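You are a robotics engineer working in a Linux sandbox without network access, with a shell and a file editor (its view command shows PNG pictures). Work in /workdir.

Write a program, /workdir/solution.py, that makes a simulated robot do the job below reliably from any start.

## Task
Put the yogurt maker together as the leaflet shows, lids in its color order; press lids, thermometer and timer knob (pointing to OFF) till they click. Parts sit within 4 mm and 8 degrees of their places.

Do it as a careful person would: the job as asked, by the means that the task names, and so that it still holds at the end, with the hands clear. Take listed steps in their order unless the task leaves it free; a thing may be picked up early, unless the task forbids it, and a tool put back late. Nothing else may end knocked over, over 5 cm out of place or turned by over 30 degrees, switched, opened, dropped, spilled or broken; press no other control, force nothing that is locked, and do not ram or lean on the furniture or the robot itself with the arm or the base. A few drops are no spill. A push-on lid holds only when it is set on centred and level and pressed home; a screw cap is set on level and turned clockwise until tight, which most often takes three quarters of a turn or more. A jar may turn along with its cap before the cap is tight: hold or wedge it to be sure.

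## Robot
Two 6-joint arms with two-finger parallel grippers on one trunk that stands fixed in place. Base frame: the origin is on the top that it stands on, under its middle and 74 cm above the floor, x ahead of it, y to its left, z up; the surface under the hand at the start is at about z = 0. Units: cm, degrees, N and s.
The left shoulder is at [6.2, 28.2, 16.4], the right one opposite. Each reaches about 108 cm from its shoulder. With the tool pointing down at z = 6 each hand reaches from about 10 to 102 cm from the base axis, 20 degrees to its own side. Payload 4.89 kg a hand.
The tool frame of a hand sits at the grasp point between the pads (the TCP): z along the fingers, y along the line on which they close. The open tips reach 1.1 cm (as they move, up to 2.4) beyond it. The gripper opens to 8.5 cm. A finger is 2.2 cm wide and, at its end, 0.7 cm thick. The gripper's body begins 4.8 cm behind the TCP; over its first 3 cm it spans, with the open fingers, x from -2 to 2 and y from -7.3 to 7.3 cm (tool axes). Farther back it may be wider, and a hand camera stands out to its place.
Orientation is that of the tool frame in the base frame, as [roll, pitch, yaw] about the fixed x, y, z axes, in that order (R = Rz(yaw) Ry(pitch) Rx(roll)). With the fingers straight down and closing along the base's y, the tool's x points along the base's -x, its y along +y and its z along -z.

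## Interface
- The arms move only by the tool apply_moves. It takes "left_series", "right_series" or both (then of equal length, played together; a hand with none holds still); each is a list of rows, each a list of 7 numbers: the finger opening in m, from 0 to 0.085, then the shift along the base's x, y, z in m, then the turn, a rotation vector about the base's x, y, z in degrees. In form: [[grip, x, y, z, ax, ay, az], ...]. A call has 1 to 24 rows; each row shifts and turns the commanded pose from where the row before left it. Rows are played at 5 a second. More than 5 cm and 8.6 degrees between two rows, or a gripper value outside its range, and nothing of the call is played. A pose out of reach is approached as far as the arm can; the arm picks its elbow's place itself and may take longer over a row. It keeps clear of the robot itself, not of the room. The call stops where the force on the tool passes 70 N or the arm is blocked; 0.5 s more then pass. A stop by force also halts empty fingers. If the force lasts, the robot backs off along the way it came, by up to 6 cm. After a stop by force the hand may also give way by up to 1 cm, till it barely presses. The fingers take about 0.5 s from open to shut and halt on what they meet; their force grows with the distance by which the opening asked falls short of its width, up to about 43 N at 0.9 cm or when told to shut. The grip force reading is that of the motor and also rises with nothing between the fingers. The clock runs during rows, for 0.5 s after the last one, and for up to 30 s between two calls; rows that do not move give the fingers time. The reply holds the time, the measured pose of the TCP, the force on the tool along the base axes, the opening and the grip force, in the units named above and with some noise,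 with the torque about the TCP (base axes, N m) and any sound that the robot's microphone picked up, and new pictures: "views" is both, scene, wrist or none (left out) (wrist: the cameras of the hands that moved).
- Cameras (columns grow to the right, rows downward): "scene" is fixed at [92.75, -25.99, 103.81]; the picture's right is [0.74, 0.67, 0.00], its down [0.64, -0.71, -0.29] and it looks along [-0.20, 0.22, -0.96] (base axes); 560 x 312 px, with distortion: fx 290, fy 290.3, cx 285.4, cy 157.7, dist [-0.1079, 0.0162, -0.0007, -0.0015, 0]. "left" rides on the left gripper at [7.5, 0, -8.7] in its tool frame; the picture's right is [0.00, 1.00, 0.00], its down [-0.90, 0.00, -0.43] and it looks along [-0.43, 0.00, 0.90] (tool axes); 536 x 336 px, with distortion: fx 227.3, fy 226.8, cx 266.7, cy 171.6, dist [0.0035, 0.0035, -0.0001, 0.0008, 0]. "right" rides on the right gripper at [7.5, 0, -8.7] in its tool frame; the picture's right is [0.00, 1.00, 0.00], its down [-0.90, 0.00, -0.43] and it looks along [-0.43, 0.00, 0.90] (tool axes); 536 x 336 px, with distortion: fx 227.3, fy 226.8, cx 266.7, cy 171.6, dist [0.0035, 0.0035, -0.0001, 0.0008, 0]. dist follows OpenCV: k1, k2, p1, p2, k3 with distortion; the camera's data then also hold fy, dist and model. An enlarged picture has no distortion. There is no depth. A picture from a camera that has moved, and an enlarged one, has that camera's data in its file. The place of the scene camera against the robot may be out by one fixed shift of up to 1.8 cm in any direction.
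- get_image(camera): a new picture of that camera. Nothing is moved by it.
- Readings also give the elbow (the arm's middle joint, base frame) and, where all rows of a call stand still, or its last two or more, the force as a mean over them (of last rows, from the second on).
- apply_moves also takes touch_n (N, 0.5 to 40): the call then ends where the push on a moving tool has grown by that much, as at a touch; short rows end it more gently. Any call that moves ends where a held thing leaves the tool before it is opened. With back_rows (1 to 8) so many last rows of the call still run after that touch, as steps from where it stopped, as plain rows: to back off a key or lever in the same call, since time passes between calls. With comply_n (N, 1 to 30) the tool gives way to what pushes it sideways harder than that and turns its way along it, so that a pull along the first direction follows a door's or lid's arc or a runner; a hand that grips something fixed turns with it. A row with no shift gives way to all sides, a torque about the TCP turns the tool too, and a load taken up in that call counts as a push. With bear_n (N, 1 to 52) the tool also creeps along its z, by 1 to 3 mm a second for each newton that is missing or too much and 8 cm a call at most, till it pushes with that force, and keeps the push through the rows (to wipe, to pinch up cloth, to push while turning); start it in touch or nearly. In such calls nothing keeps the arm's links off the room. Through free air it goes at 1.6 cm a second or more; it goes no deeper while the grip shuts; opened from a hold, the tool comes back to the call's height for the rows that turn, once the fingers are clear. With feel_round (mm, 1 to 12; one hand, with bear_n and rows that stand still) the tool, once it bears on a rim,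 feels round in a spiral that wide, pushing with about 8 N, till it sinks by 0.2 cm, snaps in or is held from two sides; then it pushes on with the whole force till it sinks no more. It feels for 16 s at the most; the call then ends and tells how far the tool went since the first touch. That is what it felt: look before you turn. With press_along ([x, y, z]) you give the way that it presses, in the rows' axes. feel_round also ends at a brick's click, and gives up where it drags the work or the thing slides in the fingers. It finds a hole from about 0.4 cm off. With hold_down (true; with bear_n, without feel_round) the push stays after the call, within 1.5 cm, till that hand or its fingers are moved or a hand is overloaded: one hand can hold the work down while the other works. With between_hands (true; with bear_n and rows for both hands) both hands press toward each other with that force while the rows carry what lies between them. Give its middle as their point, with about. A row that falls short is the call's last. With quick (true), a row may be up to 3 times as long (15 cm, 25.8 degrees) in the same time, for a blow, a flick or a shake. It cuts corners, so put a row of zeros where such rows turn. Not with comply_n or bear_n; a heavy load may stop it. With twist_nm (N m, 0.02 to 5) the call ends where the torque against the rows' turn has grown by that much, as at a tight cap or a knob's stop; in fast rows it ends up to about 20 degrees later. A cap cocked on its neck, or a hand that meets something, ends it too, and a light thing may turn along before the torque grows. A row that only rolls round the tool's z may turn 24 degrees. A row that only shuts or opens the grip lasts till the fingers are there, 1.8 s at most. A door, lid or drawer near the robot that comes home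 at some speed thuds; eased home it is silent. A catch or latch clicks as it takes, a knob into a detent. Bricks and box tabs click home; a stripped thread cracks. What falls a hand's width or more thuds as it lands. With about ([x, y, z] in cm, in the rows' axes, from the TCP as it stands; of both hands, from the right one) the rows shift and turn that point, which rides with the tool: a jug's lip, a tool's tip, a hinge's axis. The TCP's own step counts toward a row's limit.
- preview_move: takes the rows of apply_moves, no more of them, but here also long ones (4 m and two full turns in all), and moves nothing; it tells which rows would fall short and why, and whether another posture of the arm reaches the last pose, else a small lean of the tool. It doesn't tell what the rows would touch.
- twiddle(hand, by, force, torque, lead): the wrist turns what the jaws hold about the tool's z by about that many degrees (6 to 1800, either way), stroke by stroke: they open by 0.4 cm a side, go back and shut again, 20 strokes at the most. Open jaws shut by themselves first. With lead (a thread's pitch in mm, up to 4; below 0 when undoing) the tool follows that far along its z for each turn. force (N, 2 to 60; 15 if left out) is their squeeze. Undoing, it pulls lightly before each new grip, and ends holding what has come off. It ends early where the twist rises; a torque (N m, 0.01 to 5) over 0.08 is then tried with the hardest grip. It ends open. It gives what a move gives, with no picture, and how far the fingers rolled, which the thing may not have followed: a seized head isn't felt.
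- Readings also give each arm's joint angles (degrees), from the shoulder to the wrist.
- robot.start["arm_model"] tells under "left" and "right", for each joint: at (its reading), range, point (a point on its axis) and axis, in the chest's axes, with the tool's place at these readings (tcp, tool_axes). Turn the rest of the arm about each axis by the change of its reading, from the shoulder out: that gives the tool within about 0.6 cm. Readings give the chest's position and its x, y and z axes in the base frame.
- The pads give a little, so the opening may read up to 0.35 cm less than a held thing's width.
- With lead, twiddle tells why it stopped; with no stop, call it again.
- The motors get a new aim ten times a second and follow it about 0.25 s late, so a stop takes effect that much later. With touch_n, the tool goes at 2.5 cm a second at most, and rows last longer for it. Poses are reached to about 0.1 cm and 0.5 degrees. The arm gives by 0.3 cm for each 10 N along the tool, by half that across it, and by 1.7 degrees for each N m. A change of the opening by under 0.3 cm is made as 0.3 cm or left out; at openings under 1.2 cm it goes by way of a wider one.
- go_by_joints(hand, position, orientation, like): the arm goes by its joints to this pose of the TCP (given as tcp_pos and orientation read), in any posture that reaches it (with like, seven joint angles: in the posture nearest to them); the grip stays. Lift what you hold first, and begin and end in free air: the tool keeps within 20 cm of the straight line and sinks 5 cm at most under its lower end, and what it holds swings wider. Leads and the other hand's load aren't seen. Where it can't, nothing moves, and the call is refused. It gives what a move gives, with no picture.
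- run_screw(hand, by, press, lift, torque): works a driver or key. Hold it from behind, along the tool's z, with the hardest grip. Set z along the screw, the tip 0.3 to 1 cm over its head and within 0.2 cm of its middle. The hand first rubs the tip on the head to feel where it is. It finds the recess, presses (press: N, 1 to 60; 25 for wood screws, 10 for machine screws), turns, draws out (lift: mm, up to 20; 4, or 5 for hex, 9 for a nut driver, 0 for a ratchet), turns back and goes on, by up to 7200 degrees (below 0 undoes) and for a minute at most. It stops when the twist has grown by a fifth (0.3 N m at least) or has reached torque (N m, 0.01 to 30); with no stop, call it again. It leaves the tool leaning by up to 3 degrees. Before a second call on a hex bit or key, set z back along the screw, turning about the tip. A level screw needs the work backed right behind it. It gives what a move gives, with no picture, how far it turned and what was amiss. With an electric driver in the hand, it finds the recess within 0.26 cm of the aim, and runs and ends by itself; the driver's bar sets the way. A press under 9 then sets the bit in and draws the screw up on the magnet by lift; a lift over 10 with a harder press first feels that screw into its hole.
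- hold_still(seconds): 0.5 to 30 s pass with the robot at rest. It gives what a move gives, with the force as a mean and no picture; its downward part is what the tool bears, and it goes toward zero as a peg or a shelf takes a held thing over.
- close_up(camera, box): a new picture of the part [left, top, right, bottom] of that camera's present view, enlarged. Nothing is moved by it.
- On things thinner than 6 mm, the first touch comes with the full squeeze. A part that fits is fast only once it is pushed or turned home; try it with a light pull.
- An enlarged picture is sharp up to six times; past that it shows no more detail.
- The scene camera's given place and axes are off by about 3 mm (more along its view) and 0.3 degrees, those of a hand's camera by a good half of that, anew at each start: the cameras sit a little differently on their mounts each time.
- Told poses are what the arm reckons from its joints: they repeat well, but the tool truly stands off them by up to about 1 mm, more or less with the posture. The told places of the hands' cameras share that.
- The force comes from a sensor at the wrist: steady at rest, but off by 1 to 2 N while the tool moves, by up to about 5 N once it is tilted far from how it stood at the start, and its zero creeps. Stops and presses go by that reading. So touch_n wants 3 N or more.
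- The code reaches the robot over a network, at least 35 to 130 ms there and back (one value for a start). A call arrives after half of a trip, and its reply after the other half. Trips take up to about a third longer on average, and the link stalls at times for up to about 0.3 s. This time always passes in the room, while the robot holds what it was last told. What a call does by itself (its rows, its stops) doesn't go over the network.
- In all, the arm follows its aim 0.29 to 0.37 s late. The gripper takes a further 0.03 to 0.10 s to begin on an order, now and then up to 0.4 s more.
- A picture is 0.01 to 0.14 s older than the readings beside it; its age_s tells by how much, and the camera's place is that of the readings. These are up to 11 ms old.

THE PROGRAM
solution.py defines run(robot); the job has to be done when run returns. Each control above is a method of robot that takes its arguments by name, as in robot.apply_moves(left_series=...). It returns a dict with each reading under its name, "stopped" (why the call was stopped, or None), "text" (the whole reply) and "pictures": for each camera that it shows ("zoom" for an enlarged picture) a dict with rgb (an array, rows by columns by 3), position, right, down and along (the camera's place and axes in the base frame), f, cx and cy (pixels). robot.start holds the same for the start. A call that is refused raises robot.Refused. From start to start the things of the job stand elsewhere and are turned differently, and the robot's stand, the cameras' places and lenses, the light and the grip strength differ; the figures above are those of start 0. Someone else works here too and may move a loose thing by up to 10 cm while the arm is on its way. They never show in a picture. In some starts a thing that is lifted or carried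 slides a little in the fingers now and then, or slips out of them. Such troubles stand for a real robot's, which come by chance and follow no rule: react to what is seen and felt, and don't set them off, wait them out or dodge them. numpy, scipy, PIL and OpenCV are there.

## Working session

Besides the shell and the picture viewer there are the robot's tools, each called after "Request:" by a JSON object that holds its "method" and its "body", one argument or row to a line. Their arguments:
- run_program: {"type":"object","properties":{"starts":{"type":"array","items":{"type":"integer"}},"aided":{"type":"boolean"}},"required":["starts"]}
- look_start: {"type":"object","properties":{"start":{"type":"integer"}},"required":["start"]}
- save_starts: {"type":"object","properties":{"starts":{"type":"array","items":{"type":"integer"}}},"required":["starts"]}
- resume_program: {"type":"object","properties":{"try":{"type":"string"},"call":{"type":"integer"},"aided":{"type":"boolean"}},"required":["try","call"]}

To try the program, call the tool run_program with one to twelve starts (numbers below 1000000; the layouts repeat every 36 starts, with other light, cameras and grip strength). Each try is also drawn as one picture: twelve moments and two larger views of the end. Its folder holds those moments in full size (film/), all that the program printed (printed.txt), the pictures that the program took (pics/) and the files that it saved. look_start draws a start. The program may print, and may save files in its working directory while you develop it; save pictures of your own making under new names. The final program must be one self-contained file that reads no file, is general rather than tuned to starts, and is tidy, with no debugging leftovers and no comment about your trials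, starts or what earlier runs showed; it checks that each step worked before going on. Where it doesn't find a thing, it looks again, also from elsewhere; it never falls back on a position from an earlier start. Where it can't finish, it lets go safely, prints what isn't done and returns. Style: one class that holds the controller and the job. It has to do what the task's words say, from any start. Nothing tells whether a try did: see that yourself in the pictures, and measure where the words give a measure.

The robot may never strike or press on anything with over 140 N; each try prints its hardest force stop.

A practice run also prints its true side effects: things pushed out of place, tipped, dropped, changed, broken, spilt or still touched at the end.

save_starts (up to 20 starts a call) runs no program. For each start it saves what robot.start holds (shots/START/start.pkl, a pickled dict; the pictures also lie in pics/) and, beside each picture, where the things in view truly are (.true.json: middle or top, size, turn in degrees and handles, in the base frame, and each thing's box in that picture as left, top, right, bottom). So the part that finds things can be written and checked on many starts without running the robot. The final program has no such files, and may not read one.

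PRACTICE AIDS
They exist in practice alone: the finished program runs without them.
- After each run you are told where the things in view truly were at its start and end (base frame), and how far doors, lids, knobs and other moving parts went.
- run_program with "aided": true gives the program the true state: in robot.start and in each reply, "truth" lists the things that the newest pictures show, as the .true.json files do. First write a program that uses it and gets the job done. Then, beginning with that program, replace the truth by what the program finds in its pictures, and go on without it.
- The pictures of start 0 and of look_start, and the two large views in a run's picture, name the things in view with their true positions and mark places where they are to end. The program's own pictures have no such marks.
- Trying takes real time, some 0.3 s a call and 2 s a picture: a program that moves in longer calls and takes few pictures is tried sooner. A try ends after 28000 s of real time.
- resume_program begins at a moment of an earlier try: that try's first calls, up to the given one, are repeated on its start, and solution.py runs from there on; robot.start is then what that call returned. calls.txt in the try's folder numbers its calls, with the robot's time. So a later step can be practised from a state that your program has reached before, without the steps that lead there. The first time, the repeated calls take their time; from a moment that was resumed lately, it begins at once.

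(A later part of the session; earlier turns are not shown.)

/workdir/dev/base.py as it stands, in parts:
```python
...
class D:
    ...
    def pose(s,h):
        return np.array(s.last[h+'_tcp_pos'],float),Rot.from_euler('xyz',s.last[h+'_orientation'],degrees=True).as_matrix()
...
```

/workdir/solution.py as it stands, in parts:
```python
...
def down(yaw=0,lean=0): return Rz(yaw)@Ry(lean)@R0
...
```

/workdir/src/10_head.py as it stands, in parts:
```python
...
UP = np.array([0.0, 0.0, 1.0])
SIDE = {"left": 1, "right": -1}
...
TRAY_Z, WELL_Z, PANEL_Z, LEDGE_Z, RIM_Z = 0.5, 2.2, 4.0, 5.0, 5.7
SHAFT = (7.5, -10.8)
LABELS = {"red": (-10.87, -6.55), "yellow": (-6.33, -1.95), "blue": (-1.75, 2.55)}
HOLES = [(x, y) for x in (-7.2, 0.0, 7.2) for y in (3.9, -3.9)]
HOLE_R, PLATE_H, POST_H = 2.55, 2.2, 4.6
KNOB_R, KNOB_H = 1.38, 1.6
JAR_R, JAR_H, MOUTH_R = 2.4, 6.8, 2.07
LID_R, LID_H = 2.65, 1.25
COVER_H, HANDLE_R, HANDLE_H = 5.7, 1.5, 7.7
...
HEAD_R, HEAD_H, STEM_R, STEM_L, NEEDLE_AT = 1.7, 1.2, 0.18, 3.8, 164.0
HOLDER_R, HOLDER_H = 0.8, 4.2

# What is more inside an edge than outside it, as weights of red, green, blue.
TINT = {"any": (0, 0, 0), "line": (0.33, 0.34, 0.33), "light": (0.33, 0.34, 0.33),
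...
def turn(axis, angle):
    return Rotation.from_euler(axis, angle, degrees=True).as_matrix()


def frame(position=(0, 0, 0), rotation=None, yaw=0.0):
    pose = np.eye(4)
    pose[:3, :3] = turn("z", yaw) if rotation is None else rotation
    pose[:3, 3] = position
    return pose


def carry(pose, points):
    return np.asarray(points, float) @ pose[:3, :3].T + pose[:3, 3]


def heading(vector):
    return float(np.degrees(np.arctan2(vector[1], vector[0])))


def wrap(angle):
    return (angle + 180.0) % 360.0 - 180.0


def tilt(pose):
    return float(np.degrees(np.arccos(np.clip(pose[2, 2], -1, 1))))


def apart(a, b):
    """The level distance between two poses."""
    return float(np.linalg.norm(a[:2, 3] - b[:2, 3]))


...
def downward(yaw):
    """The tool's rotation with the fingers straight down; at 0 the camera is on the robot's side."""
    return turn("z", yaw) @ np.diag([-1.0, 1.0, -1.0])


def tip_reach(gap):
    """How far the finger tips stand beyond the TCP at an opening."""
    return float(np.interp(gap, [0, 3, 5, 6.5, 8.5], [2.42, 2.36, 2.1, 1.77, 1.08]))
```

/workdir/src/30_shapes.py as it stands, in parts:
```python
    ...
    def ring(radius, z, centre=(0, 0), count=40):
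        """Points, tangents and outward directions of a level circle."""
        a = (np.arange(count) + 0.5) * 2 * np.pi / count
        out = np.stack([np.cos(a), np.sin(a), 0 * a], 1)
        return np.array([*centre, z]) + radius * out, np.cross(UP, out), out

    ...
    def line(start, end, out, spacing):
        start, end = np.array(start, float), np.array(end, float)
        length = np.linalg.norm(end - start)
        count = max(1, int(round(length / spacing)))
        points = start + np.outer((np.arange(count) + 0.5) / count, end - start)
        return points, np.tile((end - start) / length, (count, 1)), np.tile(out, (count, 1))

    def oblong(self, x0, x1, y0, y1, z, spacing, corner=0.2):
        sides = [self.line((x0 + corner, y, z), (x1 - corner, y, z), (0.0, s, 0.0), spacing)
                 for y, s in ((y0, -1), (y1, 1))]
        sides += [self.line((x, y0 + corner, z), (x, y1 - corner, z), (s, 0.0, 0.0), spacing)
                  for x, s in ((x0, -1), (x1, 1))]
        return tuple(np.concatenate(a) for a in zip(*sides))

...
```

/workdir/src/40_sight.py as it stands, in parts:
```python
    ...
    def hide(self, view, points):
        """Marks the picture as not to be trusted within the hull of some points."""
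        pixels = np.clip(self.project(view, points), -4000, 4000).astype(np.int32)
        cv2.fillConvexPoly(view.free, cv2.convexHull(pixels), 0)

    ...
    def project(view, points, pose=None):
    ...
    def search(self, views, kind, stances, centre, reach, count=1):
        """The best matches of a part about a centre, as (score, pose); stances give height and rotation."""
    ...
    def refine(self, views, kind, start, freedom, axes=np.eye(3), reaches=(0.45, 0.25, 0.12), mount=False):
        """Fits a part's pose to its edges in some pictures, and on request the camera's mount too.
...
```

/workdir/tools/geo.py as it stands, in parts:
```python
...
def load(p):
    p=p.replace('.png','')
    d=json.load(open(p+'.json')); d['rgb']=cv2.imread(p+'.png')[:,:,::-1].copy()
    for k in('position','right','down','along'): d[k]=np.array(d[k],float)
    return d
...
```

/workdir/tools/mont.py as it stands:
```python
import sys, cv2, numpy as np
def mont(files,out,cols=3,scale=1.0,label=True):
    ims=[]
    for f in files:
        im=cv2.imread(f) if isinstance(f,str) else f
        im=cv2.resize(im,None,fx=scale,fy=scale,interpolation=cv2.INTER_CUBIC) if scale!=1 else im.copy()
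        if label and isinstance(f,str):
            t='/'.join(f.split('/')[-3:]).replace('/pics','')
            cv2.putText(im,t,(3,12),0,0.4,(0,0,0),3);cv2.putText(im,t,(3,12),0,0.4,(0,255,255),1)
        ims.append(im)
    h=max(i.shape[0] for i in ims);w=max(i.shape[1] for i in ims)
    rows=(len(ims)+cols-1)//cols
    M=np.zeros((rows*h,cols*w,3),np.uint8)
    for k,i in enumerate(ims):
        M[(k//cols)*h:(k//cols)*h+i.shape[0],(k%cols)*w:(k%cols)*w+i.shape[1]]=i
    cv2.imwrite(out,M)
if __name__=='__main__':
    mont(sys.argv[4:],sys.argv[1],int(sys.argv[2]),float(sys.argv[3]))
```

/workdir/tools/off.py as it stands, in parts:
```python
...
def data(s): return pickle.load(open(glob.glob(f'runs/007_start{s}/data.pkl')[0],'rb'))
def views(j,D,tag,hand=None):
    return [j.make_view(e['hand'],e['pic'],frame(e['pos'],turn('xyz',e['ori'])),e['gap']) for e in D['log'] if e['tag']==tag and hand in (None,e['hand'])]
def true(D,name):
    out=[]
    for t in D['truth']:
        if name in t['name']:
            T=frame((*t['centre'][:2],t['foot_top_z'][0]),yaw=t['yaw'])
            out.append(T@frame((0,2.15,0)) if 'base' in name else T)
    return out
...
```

View /workdir/v/a.png

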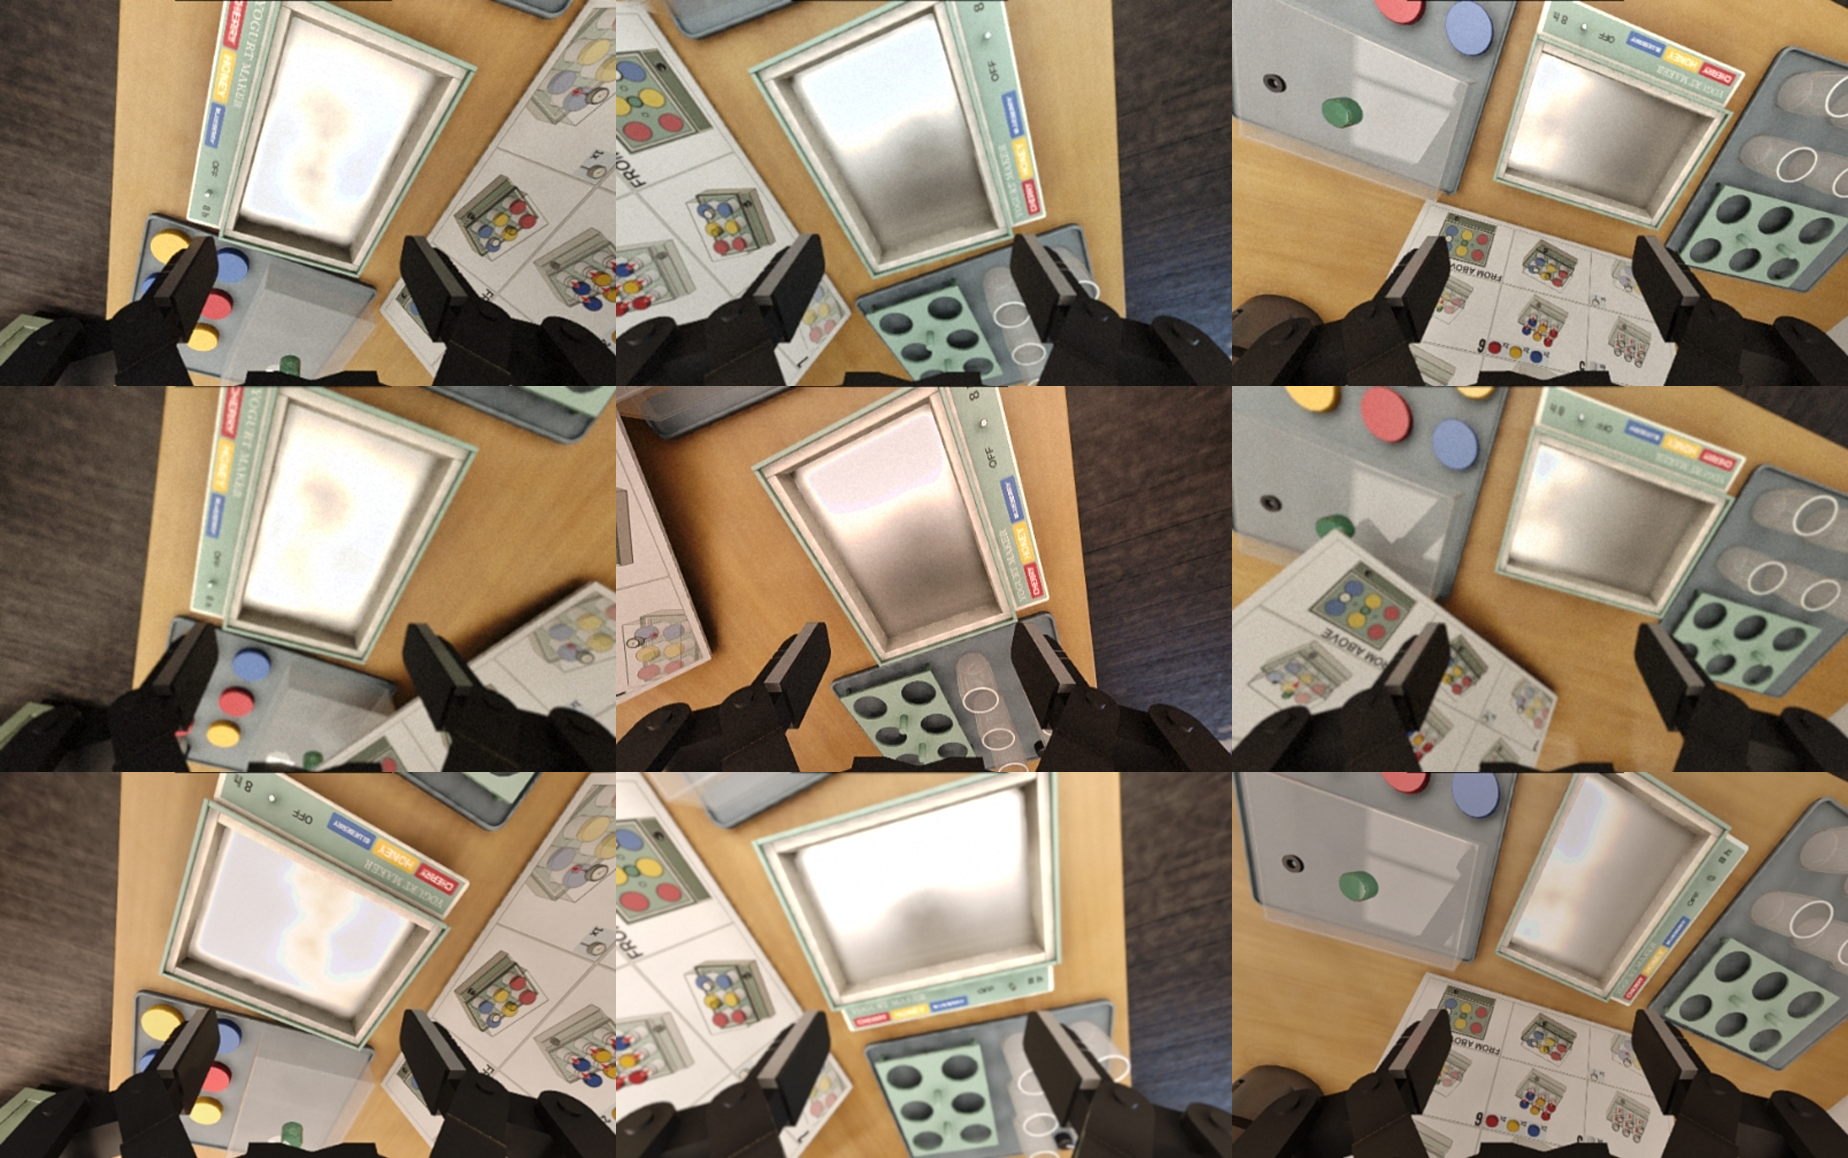

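```bash
cd /workdir && cat > /tmp/a.py <<'E'
exec(open('tools/off.py').read())
CAL=pickle.load(open('v/cal.pkl','rb'))
sift=cv2.SIFT_create(contrastThreshold=0.02)
def ray(v,p):
    d=np.array([*((np.array(p)-v.centre)/v.focal),1.]); d=v.pose[:3,:3]@d; return d/np.linalg.norm(d)
for s in (0,1,12,35):
    D=data(s); j=J(); j.mount=CAL[s]
    vs=views(j,D,'cal')+views(j,D,'leaflet')+views(j,D,'survey')+views(j,D,'tray')
    K=[sift.detectAndCompute(cv2.cvtColor(cv2.resize(v.rgb,None,fx=2,fy=2).clip(0,255).astype(np.uint8),cv2.COLOR_RGB2GRAY),cv2.resize(v.free,None,fx=2,fy=2)) for v in vs]
    P=[]
    for a in range(len(vs)):
        for b in range(a):
            o1,o2=vs[a].pose[:3,3],vs[b].pose[:3,3]
            if np.linalg.norm(o1-o2)<5: continue
            for m,n in cv2.BFMatcher().knnMatch(K[a][1],K[b][1],k=2):
                if m.distance<0.75*n.distance:
                    d1=ray(vs[a],np.array(K[a][0][m.queryIdx].pt)/2-.25); d2=ray(vs[b],np.array(K[b][0][m.trainIdx].pt)/2-.25)
                    t=np.linalg.lstsq(np.stack([d1,-d2],1),o2-o1,rcond=None)[0]
                    p,q=o1+t[0]*d1,o2+t[1]*d2
                    if np.linalg.norm(p-q)<0.15 and t.min()>5 and d1@d2<0.98: P.append((p+q)/2)
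    P=np.array(P); b=true(D,'base')[0][:3,3]; P=P[(P[:,0]<b[0]-13)&(P[:,2]>-1)]
    best=None; rng=np.random.default_rng(0)
    for _ in range(2000):
        q=P[rng.choice(len(P),3,False)]; n=np.cross(q[1]-q[0],q[2]-q[0]); n/=np.linalg.norm(n)+1e-9; n*=np.sign(n[2])
        i=np.abs((P-q[0])@n)<0.25
        if n[2]<0.98 and (best is None or i.sum()>best[0].sum()): best=i,n,q[0]
    i,n,q=best; print(s,'base',b,'n',n,'slope',np.degrees(np.arccos(n[2])),'head',heading(n),i.sum(),len(P),'x at z=0,y=by',(n@q-n[1]*b[1])/n[0],P[i].min(0),P[i].max(0))
E
python3 /tmp/a.py
```

```text
0 base [59.85 -0.74  0.  ] n [-0.  0.  0.] slope 90.0 head 180.0 305 305 x at z=0,y=by nan [ 36.08 -13.29   0.65] [44.19 10.06 11.76]
1 base [ 49.65 -10.46   0.  ] n [0. 0. 0.] slope 90.0 head 0.0 171 171 x at z=0,y=by nan [ 25.27 -15.65   0.75] [34.1  -6.68 12.98]
12 base [ 63.75 -12.01   0.  ] n [ 0.69 -0.56  0.46] slope 62.82527158489188 head -38.777048136886435 11 19 x at z=0,y=by 38.233705788456575 [ 33.98 -14.17   3.74] [40.38 -5.16  6.93]
35 base [62.32  1.04  0.  ] n [-0.  0.  0.] slope 90.0 head 180.0 165 165 x at z=0,y=by nan [35.67 -5.68  0.3 ] [45.37  3.47 11.86]/tmp/a.py:27: RuntimeWarning: invalid value encountered in scalar divide
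  i,n,q=best; print(s,'base',b,'n',n,'slope',np.degrees(np.arccos(n[2])),'head',heading(n),i.sum(),len(P),'x at z=0,y=by',(n@q-n[1]*b[1])/n[0],P[i].min(0),P[i].max(0))
```

```bash
cd /workdir && cat >> src/10_head.py <<'E'


def hand_yaw(pose):
    return wrap(heading(pose[:3, 1]) - 90)


def lifted(pose, height):
    return frame((0, 0, height)) @ pose


E
python3 - <<'E'
p='/workdir/src/10_head.py'; s=open(p).read()
s=s.replace('''# What is more inside''','''# Width between the pads, opening, and heights of the finger tips and of the part's top.
GRASP = {"knob": (2.7, 4.2, 0.35, KNOB_H), "rack": (3.2, 5.6, 1.1, PLATE_H),
         "jar": (4.8, 6.3, JAR_H - 3.0, JAR_H), "cover": (3.0, 5.0, COVER_H + 0.3, HANDLE_H),
         "thermometer": (3.4, 5.0, -1.1, 0.0), **{c: (5.3, 6.6, 0.25, LID_H) for c in LABELS}}
CRUISE_Z, MOST_YAW = 21.0, 140.0

# What is more inside''')
open(p,'w').write(s)
E
cat > src/20_move.py <<'E'
class YogurtMakerJob:
    """Controller and job. A step that fails raises RuntimeError and is tried again."""

    def __init__(self, robot):
        self.robot, self.reply, self.hand = robot, robot.start, "right"
        self.grip = {hand: 8.5 for hand in SIDE}
        self.mount = {hand: np.eye(4) for hand in SIDE}
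        self.lens = {hand: self.make_view(hand, robot.start["pictures"][hand], self.tool(hand), 8.5) for hand in SIDE}
        self.base = None
        self.loose, self.fitted = [], []

    # ---------------------------------------------------------------- moving

    def tool(self, hand=None):
        hand = hand or self.hand
        return frame(self.reply[hand + "_tcp_pos"], turn("xyz", self.reply[hand + "_orientation"]))

    def gap(self):
        return self.reply[self.hand + "_finger_gap"]

    def play(self, steps, **options):
        """Plays steps of shift (cm) and turn; tells why they stopped, if they did."""
        rows = [[self.grip[self.hand] / 100, *(float(x) / 100 for x in step[:3]), *map(float, step[3:])]
                for step in steps]
        for first in range(0, len(rows), 24):
            self.reply = self.robot.apply_moves(**{self.hand + "_series": rows[first:first + 24]}, **options)
            if self.reply["stopped"]:
                break
        return self.reply["stopped"]

    @staticmethod
    def steps(start, end, pace):
        """A straight way between two poses that keeps the wrist within its range."""
        yaw, shift = hand_yaw(start), end[:3, 3] - start[:3, 3]
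        spin = hand_yaw(end) - yaw
        first = turn("z", -yaw) @ start[:3, :3]
        lean = Rotation.from_matrix(turn("z", -yaw - spin) @ end[:3, :3] @ first.T).as_rotvec(degrees=True)
        count = int(max(np.linalg.norm(shift) / pace, np.hypot(spin, np.linalg.norm(lean)) / 8)) + 1
        way = [Rotation.from_euler("z", yaw + t * spin, degrees=True) * Rotation.from_rotvec(t * lean, degrees=True)
               for t in np.linspace(0, 1, count + 1)]
        return [[*shift / count, *(b * a.inv()).as_rotvec(degrees=True)] for a, b in zip(way, way[1:])]

    def go(self, *poses, pace=4.0, exact=False):
        """Moves through free air by way of some poses."""
        steps = []
        for start, end in zip((self.tool(), *poses), poses):
            steps += self.steps(start, end, pace) + [[0] * 6]
        for _ in range(3 if exact else 1):
            if self.play(steps):
                raise RuntimeError("the arm was stopped: " + self.reply["stopped"])
            steps = self.steps(self.tool(), poses[-1], pace) + [[0] * 6]
            if np.linalg.norm(steps[0][:3]) < 0.04 and np.linalg.norm(steps[0][3:]) < 0.25:
                break
        if np.linalg.norm(self.tool()[:3, 3] - poses[-1][:3, 3]) > 1.0:
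            raise RuntimeError("a pose is out of reach")

    def travel(self, goal, exact=False):
        """Goes to a pose: up, across above everything, and down."""
        here = self.tool()
        if apart(here, goal) < 1.5 and abs(hand_yaw(here) - hand_yaw(goal)) < 10:
            return self.go(goal, exact=exact)
        over = [lifted(pose, CRUISE_Z - pose[2, 3]) for pose in (here, goal) if pose[2, 3] < CRUISE_Z - 0.5]
        return self.go(*over, goal, exact=exact)

    def feel(self, goal, force=4.0, pace=0.3):
        """Moves to a pose unless something is touched on the way; tells how much of the way is left."""
        self.play(self.steps(self.tool(), goal, pace), touch_n=force)
        return float(self.tool()[2, 3] - goal[2, 3])

    def fingers(self, opening):
        self.grip[self.hand] = float(np.clip(opening, 0, 8.5))
        self.play([[0] * 6] * 3)

    def home(self, hand):
        return frame((52, 30 * SIDE[hand], 36), downward(0))

    def use(self, hand):
        """Makes a hand the working one, with the other out of its way."""
        if hand != self.hand:
            self.travel(frame((48, 42 * SIDE[self.hand], 36), downward(0)))
            self.hand = hand

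E
cat > src/45_find.py <<'E'

    def look(self, at=None, span=0.0):
        """A picture of the working hand's camera, if wanted enlarged to a span (cm) about a point."""
        hand, lens, zoom = self.hand, self.lens[self.hand], 1.0
        if at is not None:
            camera = self.tool() @ np.linalg.inv(lens.tool) @ lens.told
            size = np.array(lens.free.shape[::-1], float)
            zoom = min(size[1] * np.linalg.norm(at - camera[:3, 3]) / (span * lens.focal[1]), 3.0)
        if zoom > 1.15:
            half = size / (2 * zoom)
            middle = np.clip(self.project(lens, np.asarray(at), camera), half, size - half)
            box = np.round([*(middle - half), *(middle + half)]).astype(int).tolist()
            picture = self.robot.close_up(camera=hand, box=box)["pictures"]["zoom"]
        else:
            picture = self.robot.get_image(camera=hand)["pictures"][hand]
        return self.make_view(hand, picture, self.tool(), self.gap())

    @staticmethod
    def stances(kind, z=TRAY_Z):
        span, step = {"base": (360, 3), "rack": (180, 3), "cover": (360, 2.5), "knob": (360, 12)}.get(kind, (1, 1))
        return [frame((0, 0, z), yaw=yaw) for yaw in np.arange(0, span, step)]

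    def measure(self, views, kind, guess, reach=0.45):
        """The pose of a part that stands level near a guess, or None if it isn't there."""
        freedom = (1, 1, 0, 0, 0, {"base": 3, "rack": 3, "cover": 3, "knob": 10}.get(kind, 0))
        fit = self.refine(views, kind, guess, freedom, reaches=(reach, 0.45, 0.25, 0.12))
        self.note("measure", kind, views, fit)
        return fit.pose if fit.match > 0.5 and fit.seen > 0.2 else None

    def note(self, *what):
        pass

    def find_base(self):
        views = []
        for self.hand in ("left", "right"):
            self.go(self.home(self.hand))
            views.append(self.look())
        score, self.base = self.search(views, "base", self.stances("base", 0.0), (57, 0), 22)[0]
        for hand, far in zip(("left", "right"), views):
            self.use(hand)
            near = []
            for yaw in (0, 110, -110):
                self.travel(frame((*self.base[:2, 3], CRUISE_Z), downward(yaw)))
                near.append(self.look())
            fit = self.refine(near + [far], "base", self.base, (1, 1, 0, 0, 0, 3),
                              reaches=(0.8, 0.8, 0.5, 0.5, 0.3, 0.15, 0.1), mount=True)
            self.note("calibrate", "base", near, fit)
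            self.base, self.mount[hand] = fit.pose, fit.mount
            self.survey()

    def survey(self):
        centre = (self.base[0, 3] + 3, self.base[1, 3] + 30 * SIDE[self.hand])
        self.travel(frame((*centre, 34), downward(0)))
        view = self.look()
        kinds = {"knob": 1, "rack": 1, "jar": 6} if self.hand == "right" else {"cover": 1, **{c: 2 for c in LABELS}}
        for kind, count in kinds.items():
            for score, pose in self.search([view], kind, self.stances(kind), centre, 22, count):
                self.loose.append(SimpleNamespace(kind=kind, pose=pose, hand=self.hand))
                print(kind, round(score, 2), pose[:2, 3])

    # ---------------------------------------------------------------- room

    def bulk(self, kind):
        """Points on the upper edges of a part."""
        if kind == "base":
            curves = [self.oblong(-12, 12, -8.5, 8.5, RIM_Z, 0.5), self.oblong(-11.6, 11.6, -8.1, 8.1, RIM_Z, 0.5)]
        elif kind == "rack":
            curves = [self.oblong(-10.6, 10.6, -7.1, 7.1, PLATE_H, 0.5)]
            curves += [self.ring(0.7, POST_H, (x, 0), 8) for x in (-3.6, 3.6)]
        elif kind == "cover":
            curves = [self.oblong(-11.4, 11.4, -7.9, 7.9, COVER_H, 0.5), self.ring(HANDLE_R, HANDLE_H)]
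        elif kind == "thermometer":
            curves = [self.ring(HEAD_R, 0), self.ring(HEAD_R, -HEAD_H), self.line(-UP, -5 * UP, UP, 0.4)]
        else:
            curves = [self.ring(*{"knob": (KNOB_R, KNOB_H), "jar": (JAR_R, JAR_H),
                                  "holder": (HOLDER_R, HOLDER_H)}.get(kind, (LID_R, LID_H)))]
        return np.concatenate([curve[0] for curve in curves])

    def obstacles(self, *but):
        things = [SimpleNamespace(kind="base", pose=self.base)] + self.loose + self.fitted
        return np.concatenate([carry(t.pose, self.bulk(t.kind)) for t in things if not any(t is b for b in but)])

    @staticmethod
    def clearance(tool, opening, points):
        """The least distance of the gripper from some points, on its way to a pose along its own axis."""
        x, y, z = carry(np.linalg.inv(tool), points).T
        half, tip = opening / 2, tip_reach(opening - 1.3)
        boxes = ((-1.1, 1.1, 0, half + 0.8, tip), (-1.1, 1.1, 0, half + 1.3, tip - 1), (-2, 2, 0, half + 3.2, tip - 4),
                 (-2, 2, 0, 7.3, -4.8), (-4.2, 4.2, 0, 4.2, -7.8), (3, 10.5, 0, 3, -6.5))
        least = 9.0
        for x0, x1, y0, y1, front in boxes:
            outside = np.stack([np.maximum(x0 - x, x - x1), np.abs(y) - y1, z - front])
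            least = min(least, np.min(np.linalg.norm(np.maximum(outside, 0), axis=0) + np.minimum(outside.max(0), 0)))
        return float(least)

E
cat > src/50_job.py <<'E'
    # ---------------------------------------------------------------- handling

    @staticmethod
    def grasp_pose(kind, pose, yaw):
        width, _, tips, _ = GRASP[kind]
        return frame(carry(pose, (0, 0, tips)) + tip_reach(width) * UP, downward(yaw))

    def plan(self, part, seat):
        """The hand's yaws for taking a part and for setting it on its seat, with the most room."""
        kind, opening = part.kind, GRASP[part.kind][1]
        points = self.obstacles(part)
        yaws = np.arange(-MOST_YAW, MOST_YAW + 1, 5.0)

        def merit(pose, yaw, spare):
            room = self.clearance(self.grasp_pose(kind, pose, yaw), opening - spare, points)
            return min(room, 0.3) * 4 + min(room, 1.2) - abs(yaw) / 400

        if kind == "jar" or kind in LABELS:
            return max(yaws, key=lambda a: merit(part.pose, a, 0)), max(yaws, key=lambda a: merit(seat, a, 0.5))
        own, wanted = heading(part.pose[:3, 0]), heading(seat[:3, 0])
        across = {"rack": (0, 180), "knob": (90, 270), "cover": (0, 90, 180, 270)}.get(kind, np.arange(0, 360, 10))
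        pairs = [(wrap(own + a), wrap(wanted + a + flip)) for a in across for flip in ((0, 180) if kind == "rack" else (0,))]
        return max(pairs, key=lambda p: merit(part.pose, p[0], 0) + merit(seat, p[1], 0.5)
                   - max(0, max(map(abs, p)) - MOST_YAW) / 5)

    def pick(self, part, seat):
        """Takes a part; gives its pose in the tool's frame and the yaw for setting it down."""
        kind = part.kind
        width, opening, tips, top = GRASP[kind]
        big = kind in ("rack", "cover")
        self.use(part.hand)
        self.grip[self.hand] = opening
        yaw, _ = self.plan(part, seat)
        self.travel(lifted(self.grasp_pose(kind, part.pose, yaw), top - tips + (12 if big else 7)))
        view = self.look(carry(part.pose, (0, 0, top)), 30 if big else 14)
        score, pose = self.search([view], kind, self.stances(kind), part.pose[:2, 3], 3)[0]
        part.pose = self.measure([view], kind, pose)
        yaw, final = self.plan(part, seat)
        self.go(lifted(self.grasp_pose(kind, part.pose, yaw), top - tips + 1.0), exact=True)
        view = self.look(carry(part.pose, (0, 0, top)), 30 if big else 9)
        part.pose = self.measure([view], kind, part.pose)
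        grasp = self.grasp_pose(kind, part.pose, yaw)
        left = self.feel(grasp)
        self.fingers(width - 1.0)
        print("grasp", kind, "yaws", yaw, final, "left", round(left, 2), "gap", self.gap(), self.reply[self.hand + "_grip_force"])
        held = np.linalg.inv(self.tool()) @ part.pose
        held[1, 3] = 0
        self.go(lifted(self.tool(), 2), pace=1.0)
        return held, final

    def in_hand(self, view, kind, held):
        turns = {"knob": 8, "cover": 2, "rack": 1}.get(kind, 0)
        fit = self.refine([view], kind, view.tool @ held, (0.3, 0.1, 0.3, 0, 3, turns), view.tool[:3, :3])
        self.note("in hand", kind, [view], fit)
        return np.linalg.inv(view.tool) @ fit.pose

    def aim(self, kind, held, seat, yaw):
        """The tool's pose that puts a held part on a seat, with about the given yaw."""
        pose = seat @ np.linalg.inv(held)
        spin = wrap(yaw - hand_yaw(pose))
        if kind == "rack":
            spin = 180 * round(spin / 180)
        elif kind != "jar" and kind not in LABELS:
            spin = 0
        return seat @ frame(yaw=spin) @ np.linalg.inv(held)

    def put(self, part, held, yaw, host, place, entry):
        kind = part.kind
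        goal = self.aim(kind, held, host.pose @ place, yaw)
        aside = {"rack": 13.0, "cover": 13.0}.get(kind, 3.5)
        self.travel(lifted(goal, entry + (8 if aside > 5 else 4)) @ frame((-aside, 0, 0)))
        view = self.look()
        new = self.in_hand(view, kind, held)
        print("held", held[:3, 3], "->", new[:3, 3], Rotation.from_matrix(new[:3, :3] @ held[:3, :3].T).as_rotvec(degrees=True))
        shape = carry(view.tool @ held, self.bulk(kind))
        self.hide(view, np.concatenate([shape, shape - GRASP[kind][3] * UP]))
        host.pose = self.measure([view], host.kind, host.pose)
        if kind in ("knob", "cover", "rack"):
            held = frame(held[:3, 3], turn("z", wrap(heading(new[:3, 0]) - heading(held[:3, 0]))) @ held[:3, :3])
        goal = self.aim(kind, held, host.pose @ place, yaw)
        self.go(lifted(goal, entry + 4), lifted(goal, entry + 0.7), exact=True)
        self.look()
        left = self.feel(lifted(goal, -0.5)) - 0.5
        print("put", kind, "left", round(left, 2), self.reply["text"])
        if kind in LABELS or kind in ("knob", "thermometer"):
            for force in (12, 25, 45):
                self.play([[0] * 6] * 8, bear_n=force)
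                print("press", force, round(self.tool()[2, 3] - goal[2, 3], 2), self.reply["text"])
                if "click" in self.reply["text"]:
                    break
        self.fingers(GRASP[kind][1] - 0.5)
        self.go(lifted(self.tool(), 8))
        part.pose = host.pose @ place
        self.loose = [p for p in self.loose if p is not part]
        self.fitted.append(part)
        self.note("placed", kind, [self.look()], SimpleNamespace(pose=part.pose, match=0, seen=0))

    def fit(self, kind, host, place, entry):
        part = min((p for p in self.loose if p.kind == kind), key=lambda p: apart(p.pose, self.base))
        held, yaw = self.pick(part, host.pose @ place)
        self.put(part, held, yaw, host, place, entry)
        return part

    def run(self):
        self.find_base()
        base = SimpleNamespace(kind="base", pose=self.base)
        self.fit("knob", base, frame((*SHAFT, PANEL_Z), yaw=180), 0.9)
        rack = self.fit("rack", base, frame((0, 0, WELL_Z)), LEDGE_Z - WELL_Z + 0.7)
        jars = [self.fit("jar", rack, frame((*hole, 0)), 3.5) for hole in HOLES]
        for jar, colour in zip(jars, ["red", "red", "yellow", "yellow", "blue", "blue"]):
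            self.fit(colour, jar, frame((0, 0, JAR_H - 1.0)), 1.0)
        self.fit("cover", base, frame((0, 0, LEDGE_Z)), 4.5)


def run(robot):
    YogurtMakerJob(robot).run()
E
cat > dev/hook.py <<'E'


# ---- development hooks
import pickle
np.set_printoptions(precision=2, suppress=True, linewidth=200)
NAMES = {"base": "maker base", "rack": "jar rack", "jar": "yogurt jar", "cover": "clear cover", "thermometer": "thermometer",
         "red": "red jar lid", "yellow": "yellow jar lid", "blue": "blue jar lid", "knob": "knob"}
LOG = []
_Job = YogurtMakerJob
class YogurtMakerJob(_Job):
    def make_view(self, hand, picture, tool, gap):
        v = super().make_view(hand, picture, tool, gap); v.picture = picture; v.truth = getattr(self.robot, "truth_now", None); v.index = getattr(self.robot, "shots", 0); v.mount = self.mount[hand]
        return v
    def note(self, what, kind, views, fit):
        v = views[-1]; e = ""
        c = carry(fit.pose, {"base": (0, -2.15, 2.85), "rack": (0, 0, 2.3), "jar": (0, 0, 3.4), "cover": (0, 0, 3.85), "thermometer": (0, 0, -2.5), "knob": (0, 0, .8)}.get(kind, (0, 0, .62)))
        T = [t for t in (v.truth or []) if NAMES.get(kind, "?") in t["name"]]
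        t = min(T, key=lambda t: np.linalg.norm(c - t["centre"])) if T else None
        if t: e = f"err {c - t['centre']} yaw {wrap(heading(fit.pose[:3, 0]) - t['yaw']):.1f} truetilt {t['tilt']}"
        print(f"  #{v.index} t={self.reply['time_s']} {what} {kind} at {fit.pose[:3, 3]} yaw {heading(fit.pose[:3, 0]):.1f} tilt {tilt(fit.pose):.1f} match {fit.match:.2f} seen {fit.seen:.2f} {e}")
        LOG.append(dict(what=what, kind=kind, pose=fit.pose, match=fit.match, true=t, index=v.index,
                        views=[dict(hand=v.hand, picture=v.picture, tool=v.tool, gap=v.gap, free=np.packbits(v.free), pose=v.pose) for v in views]))
class Spy:
    def __init__(self, robot): self.r = robot; self.start = robot.start; self.Refused = robot.Refused; self.shots = 0; self.truth_now = None
    def __getattr__(self, name):
        f = getattr(self.r, name)
        def g(**k):
            r = f(**k)
            if r.get("pictures"): self.shots += 1; self.truth_now = r.get("truth")
            heard = [l for l in r["text"].split("\n") if any(w in l.lower() for w in ("sound", "heard", "click", "thud", "crack"))]
            if heard: print("  HEARD", r.get("time_s"), heard)
            if r.get("stopped") and "as much as was asked" not in r["stopped"]: print("  STOP", r.get("time_s"), r["stopped"])
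            return r
        return g
def run(robot):
    try:
        YogurtMakerJob(Spy(robot)).run()
    finally:
        pickle.dump(LOG, open("log.pkl", "wb"))
E
cat > build.sh <<'E'
#!/bin/bash
cd /workdir; cat src/*.py > solution.py; [ "$1" = final ] || cat dev/hook.py >> solution.py; python3 -c "import ast;ast.parse(open('solution.py').read())" && wc -l solution.py
E
chmod +x build.sh; ./build.sh
```

```text
771 solution.py
```

Request:
{"method": "run_program", "body": {
  "starts": [3],
  "aided": true
}}

```text
start 3: the program crashed; ended at 103 s after 57 calls; force stops 2, the hardest at 75 N; side effects: yog rack is still touched; picture: runs/008_start3/film.png
truly, at the start (base frame, cm): yogurt maker base middle [49.6, -7.0, 2.9], turned 90.0 degrees; jar rack middle [39.6, -34.7, 2.8], turned 93.0 degrees; yogurt jar middle [60.3, -41.5, 3.9], turned 93.0 degrees; yogurt jar middle [52.5, -41.9, 3.9], turned 93.0 degrees; yogurt jar middle [60.0, -33.7, 3.9], turned 93.0 degrees; yogurt jar middle [52.1, -34.0, 3.9], turned 93.0 degrees; yogurt jar middle [59.6, -25.8, 3.9], turned 93.0 degrees; yogurt jar middle [51.7, -26.1, 3.9], turned 93.0 degrees; clear cover middle [39.0, 21.9, 4.4], turned 91.0 degrees; red jar lid middle [51.9, 21.0, 1.1], turned 91.0 degrees; red jar lid middle [59.6, 29.1, 1.1], turned 91.0 degrees; yellow jar lid middle [59.8, 13.1, 1.1], turned 91.0 degrees; yellow jar lid middle [51.8, 29.0, 1.1], turned 91.0 degrees; blue jar lid middle [59.7, 21.1, 1.1], turned 91.0 degrees; blue jar lid middle [52.0, 13.0, 1.1], turned 91.0 degrees; dial thermometer middle [56.9, 35.9, 3.4], turned 91.0 degrees
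truly, at the end (base frame, cm): yogurt maker base middle [49.6, -7.0, 2.9], turned 90.0 degrees; jar rack middle [47.4, -20.0, 16.0], turned 90.0 degrees; yogurt jar middle [60.3, -41.6, 3.9], turned 92.0 degrees; yogurt jar middle [52.4, -41.9, 3.9], turned 92.0 degrees; yogurt jar middle [59.9, -33.7, 3.9], turned 92.0 degrees; yogurt jar middle [52.1, -34.0, 3.9], turned 92.0 degrees; yogurt jar middle [59.6, -25.8, 3.9], turned 92.0 degrees; yogurt jar middle [51.7, -26.1, 3.9], turned 92.0 degrees; clear cover middle [39.0, 21.9, 4.4], turned 91.0 degrees; red jar lid middle [51.9, 21.0, 1.1], turned 91.0 degrees; red jar lid middle [59.6, 29.1, 1.1], turned 91.0 degrees; yellow jar lid middle [59.8, 13.1, 1.1], turned 91.0 degrees; yellow jar lid middle [51.8, 29.0, 1.1], turned 91.0 degrees; blue jar lid middle [59.7, 21.1, 1.1], turned 91.0 degrees; blue jar lid middle [52.0, 13.0, 1.1], turned 91.0 degrees; dial thermometer middle [56.9, 35.9, 3.4], turned 91.0 degrees
 [180.0, 0.2, -178.6]
right_wrist_force: [-0.5, 0.5, 5.1]
right_mean force: [-4.65, -3.03, 29.33]
right_ft_torque: [-0.07, -0.04, -0.01]
right_finger_gap: 2.67
right_grip_force: 45.8
right_joint angles: [27.8, 32.9, 0.0, 90.2, 123.3, 90.1, 26.4]
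right_elbow: [26.11, -30.58, 52.11]
right joints allow a turn about the tool's z of: [140.0, -200.0]
chest position: [0.01, -0.02, 16.39]
chest axes: [[1.0, 0.0, 0.0004], [0.0, 1.0, 0.0], [-0.0004, 0.0, 1.0]]
stops so far: 1, the hardest at 75 N
stopped in row 7 (right hand): the force on the tool passed its limit at 75 N (the readings are from after the stop); the commanded pose is now the measured one
  STOP 83.4 stopped in row 1 (right hand): the force on the tool passed its limit at 70 N (the readings are from after the stop); the commanded pose is now the measured one
  #15 t=84.8 placed knob at [58.06  0.57  4.  ] yaw -89.8 tilt 0.0 match 0.00 seen 0.00 
  #16 t=89.3 measure rack at [ 39.49 -34.58   0.5 ] yaw 92.4 tilt 0.0 match 1.00 seen 0.91 err [-0.11  0.02  0.  ] yaw 0.4 truetilt 0
  #17 t=93.8 measure rack at [ 39.52 -34.55   0.5 ] yaw 92.4 tilt 0.0 match 1.00 seen 0.47 err [-0.08  0.05  0.  ] yaw 0.4 truetilt 0
grasp rack yaws -87.6010873351189 -89.80721634255565 left -0.07 gap 2.67 19.7
  #18 t=102.8 in hand rack at [ 47.33 -19.94  13.71] yaw 90.4 tilt 0.2 match 0.95 seen 0.38 err [-0.07  0.05  0.01] yaw 0.4 truetilt 0
held [0.03 0.   3.36] -> [ 0.01 -0.05  3.34] [-0.    0.01 -0.18]
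  #18 t=102.8 measure base at [47.28 -6.97  0.  ] yaw 90.2 tilt 0.0 match 0.00 seen 0.00 err [-0.17  0.04 -0.05] yaw 0.2 truetilt 0
Traceback (most recent call last):
  File "solution.py", line 769, in run
    YogurtMakerJob(Spy(robot)).run()
    ~~~~~~~~~~~~~~~~~~~~~~~~~~~~~~^^
  File "solution.py", line 724, in run
    rack = self.fit("rack", base, frame((0, 0, WELL_Z)), LEDGE_Z - WELL_Z + 0.7)
  File "solution.py", line 717, in fit
    self.put(part, held, yaw, host, place, entry)
    ~~~~~~~~^^^^^^^^^^^^^^^^^^^^^^^^^^^^^^^^^^^^^
  File "solution.py", line 696, in put
    goal = self.aim(kind, held, host.pose @ place, yaw)
                                ~~~~~~~~~~^~~~~~~
ValueError: matmul: Input operand 0 does not have enough dimensions (has 0, gufunc core with signature (n?,k),(k,m?)->(n?,m?) requires 1)
```

```bash
cd /workdir && grep -v -E "^(left_|chest|right_elbow|right_joint|right joints|right_orient)" runs/008_start3/printed.txt | head -90; ls runs/008_start3/pics | head -50
```

```text
  #5 t=21.7 calibrate base at [47.34 -6.97  0.  ] yaw 90.3 tilt 0.0 match 0.76 seen 0.86 err [-0.11  0.04 -0.05] yaw 0.3 truetilt 0
cover 0.82 [39.21 22.03]
red 0.97 [51.84 21.15]
red 0.97 [59.59 29.28]
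yellow 0.99 [51.84 29.15]
yellow 0.98 [59.84 13.15]
blue 0.96 [51.96 13.28]
blue 0.95 [59.71 21.15]
  #9 t=44.8 calibrate base at [47.31 -6.98  0.  ] yaw 90.2 tilt 0.0 match 0.79 seen 0.94 err [-0.14  0.03 -0.05] yaw 0.2 truetilt 0
knob 0.9 [ 58.19 -48.36]
rack 0.78 [ 39.56 -34.73]
jar 0.95 [ 52.31 -41.86]
jar 0.95 [ 52.06 -33.86]
jar 0.94 [ 60.31 -41.61]
jar 0.93 [ 59.56 -25.61]
jar 0.88 [ 59.94 -33.61]
jar 0.88 [ 51.69 -25.98]
  #11 t=53.5 measure knob at [ 58.14 -48.33   0.5 ] yaw -16.2 tilt 0.0 match 0.86 seen 1.00 
  #12 t=57.6 measure knob at [ 58.16 -48.33   0.5 ] yaw -12.8 tilt 0.0 match 0.84 seen 1.00 
grasp knob yaws 73.79895475869267 0.2384278677234306 left 0.08 gap 2.81 50.3
  #13 t=68.7 in hand knob at [61.66  0.49  8.68] yaw -94.2 tilt 0.6 match 1.00 seen 0.50 
held [0.01 0.   2.85] -> [-0.1   0.07  3.12] [-0.    0.59  4.28]
  #13 t=68.7 measure base at [47.28 -6.97  0.  ] yaw 90.2 tilt 0.0 match 0.87 seen 0.60 err [-0.17  0.04 -0.05] yaw 0.2 truetilt 0
put knob left 0.9 time_s: 74.8
right_tcp_pos: [58.03, 0.61, 7.75]
right_wrist_force: [0.1, 0.2, 0.8]
right_ft_torque: [0.02, -0.03, 0.01]
right_finger_gap: 2.81
right_grip_force: 50.5
stopped in row 5 (right hand): the force on the tool changed by as much as was asked; the commanded pose now lies on the row's line, as far along as the tool got
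press 12 0.9 time_s: 77.2
right_tcp_pos: [58.03, 0.61, 7.75]
right_wrist_force: [-2.9, -1.8, 11.4]
right_mean force: [-2.95, -1.56, 11.17]
right_ft_torque: [-0.04, 0.04, 0.01]
right_finger_gap: 2.81
right_grip_force: 49.5
press 25 0.9 time_s: 79.6
right_tcp_pos: [58.03, 0.62, 7.75]
right_wrist_force: [-6.6, -3.6, 24.5]
right_mean force: [-6.43, -3.42, 23.21]
right_ft_torque: [-0.12, 0.08, -0.01]
right_finger_gap: 2.81
right_grip_force: 50.1
  STOP 81.6 stopped in row 7 (right hand): the force on the tool passed its limit at 75 N (the readings are from after the stop); the commanded pose is now the measured one
press 45 -0.37 time_s: 81.6
right_tcp_pos: [58.15, 0.6, 6.48]
right_wrist_force: [-0.5, 0.5, 5.1]
right_mean force: [-4.65, -3.03, 29.33]
right_ft_torque: [-0.07, -0.04, -0.01]
right_finger_gap: 2.67
right_grip_force: 45.8
stops so far: 1, the hardest at 75 N
stopped in row 7 (right hand): the force on the tool passed its limit at 75 N (the readings are from after the stop); the commanded pose is now the measured one
  STOP 83.4 stopped in row 1 (right hand): the force on the tool passed its limit at 70 N (the readings are from after the stop); the commanded pose is now the measured one
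  #15 t=84.8 placed knob at [58.06  0.57  4.  ] yaw -89.8 tilt 0.0 match 0.00 seen 0.00 
  #16 t=89.3 measure rack at [ 39.49 -34.58   0.5 ] yaw 92.4 tilt 0.0 match 1.00 seen 0.91 err [-0.11  0.02  0.  ] yaw 0.4 truetilt 0
  #17 t=93.8 measure rack at [ 39.52 -34.55   0.5 ] yaw 92.4 tilt 0.0 match 1.00 seen 0.47 err [-0.08  0.05  0.  ] yaw 0.4 truetilt 0
grasp rack yaws -87.6010873351189 -89.80721634255565 left -0.07 gap 2.67 19.7
  #18 t=102.8 in hand rack at [ 47.33 -19.94  13.71] yaw 90.4 tilt 0.2 match 0.95 seen 0.38 err [-0.07  0.05  0.01] yaw 0.4 truetilt 0
held [0.03 0.   3.36] -> [ 0.01 -0.05  3.34] [-0.    0.01 -0.18]
  #18 t=102.8 measure base at [47.28 -6.97  0.  ] yaw 90.2 tilt 0.0 match 0.00 seen 0.00 err [-0.17  0.04 -0.05] yaw 0.2 truetilt 0
Traceback (most recent call last):
  File "solution.py", line 769, in run
    YogurtMakerJob(Spy(robot)).run()
    ~~~~~~~~~~~~~~~~~~~~~~~~~~~~~~^^
  File "solution.py", line 724, in run
    rack = self.fit("rack", base, frame((0, 0, WELL_Z)), LEDGE_Z - WELL_Z + 0.7)
  File "solution.py", line 717, in fit
    self.put(part, held, yaw, host, place, entry)
    ~~~~~~~~^^^^^^^^^^^^^^^^^^^^^^^^^^^^^^^^^^^^^
  File "solution.py", line 696, in put
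    goal = self.aim(kind, held, host.pose @ place, yaw)
                                ~~~~~~~~~~^~~~~~~
ValueError: matmul: Input operand 0 does not have enough dimensions (has 0, gufunc core with signature (n?,k),(k,m?)->(n?,m?) requires 1)
000_left.json
000_left.png
000_right.json
000_right.png
000_scene.json
000_scene.png
002_left.json
002_left.png
004_right.json
004_right.png
008_left.json
008_left.png
011_left.json
011_left.png
015_left.json
015_left.png
018_left.json
018_left.png
022_right.json
022_right.png
024_right.json
024_right.png
028_right.json
028_right.png
031_right.json
031_right.png
033_zoom.json
033_zoom.png
038_zoom.json
038_zoom.png
045_right.json
045_right.png
049_right.json
049_right.png
058_right.json
058_right.png
061_zoom.json
061_zoom.png
065_right.json
065_right.png
072_right.json
072_right.png
```

```bash
cd /workdir/runs/008_start3/pics && python3 ../../../tools/mont.py ../../../v/a.png 3 1.2 038_zoom.png 045_right.png 049_right.png 058_right.png 065_right.png 072_right.png
```

```text
(no output)
```

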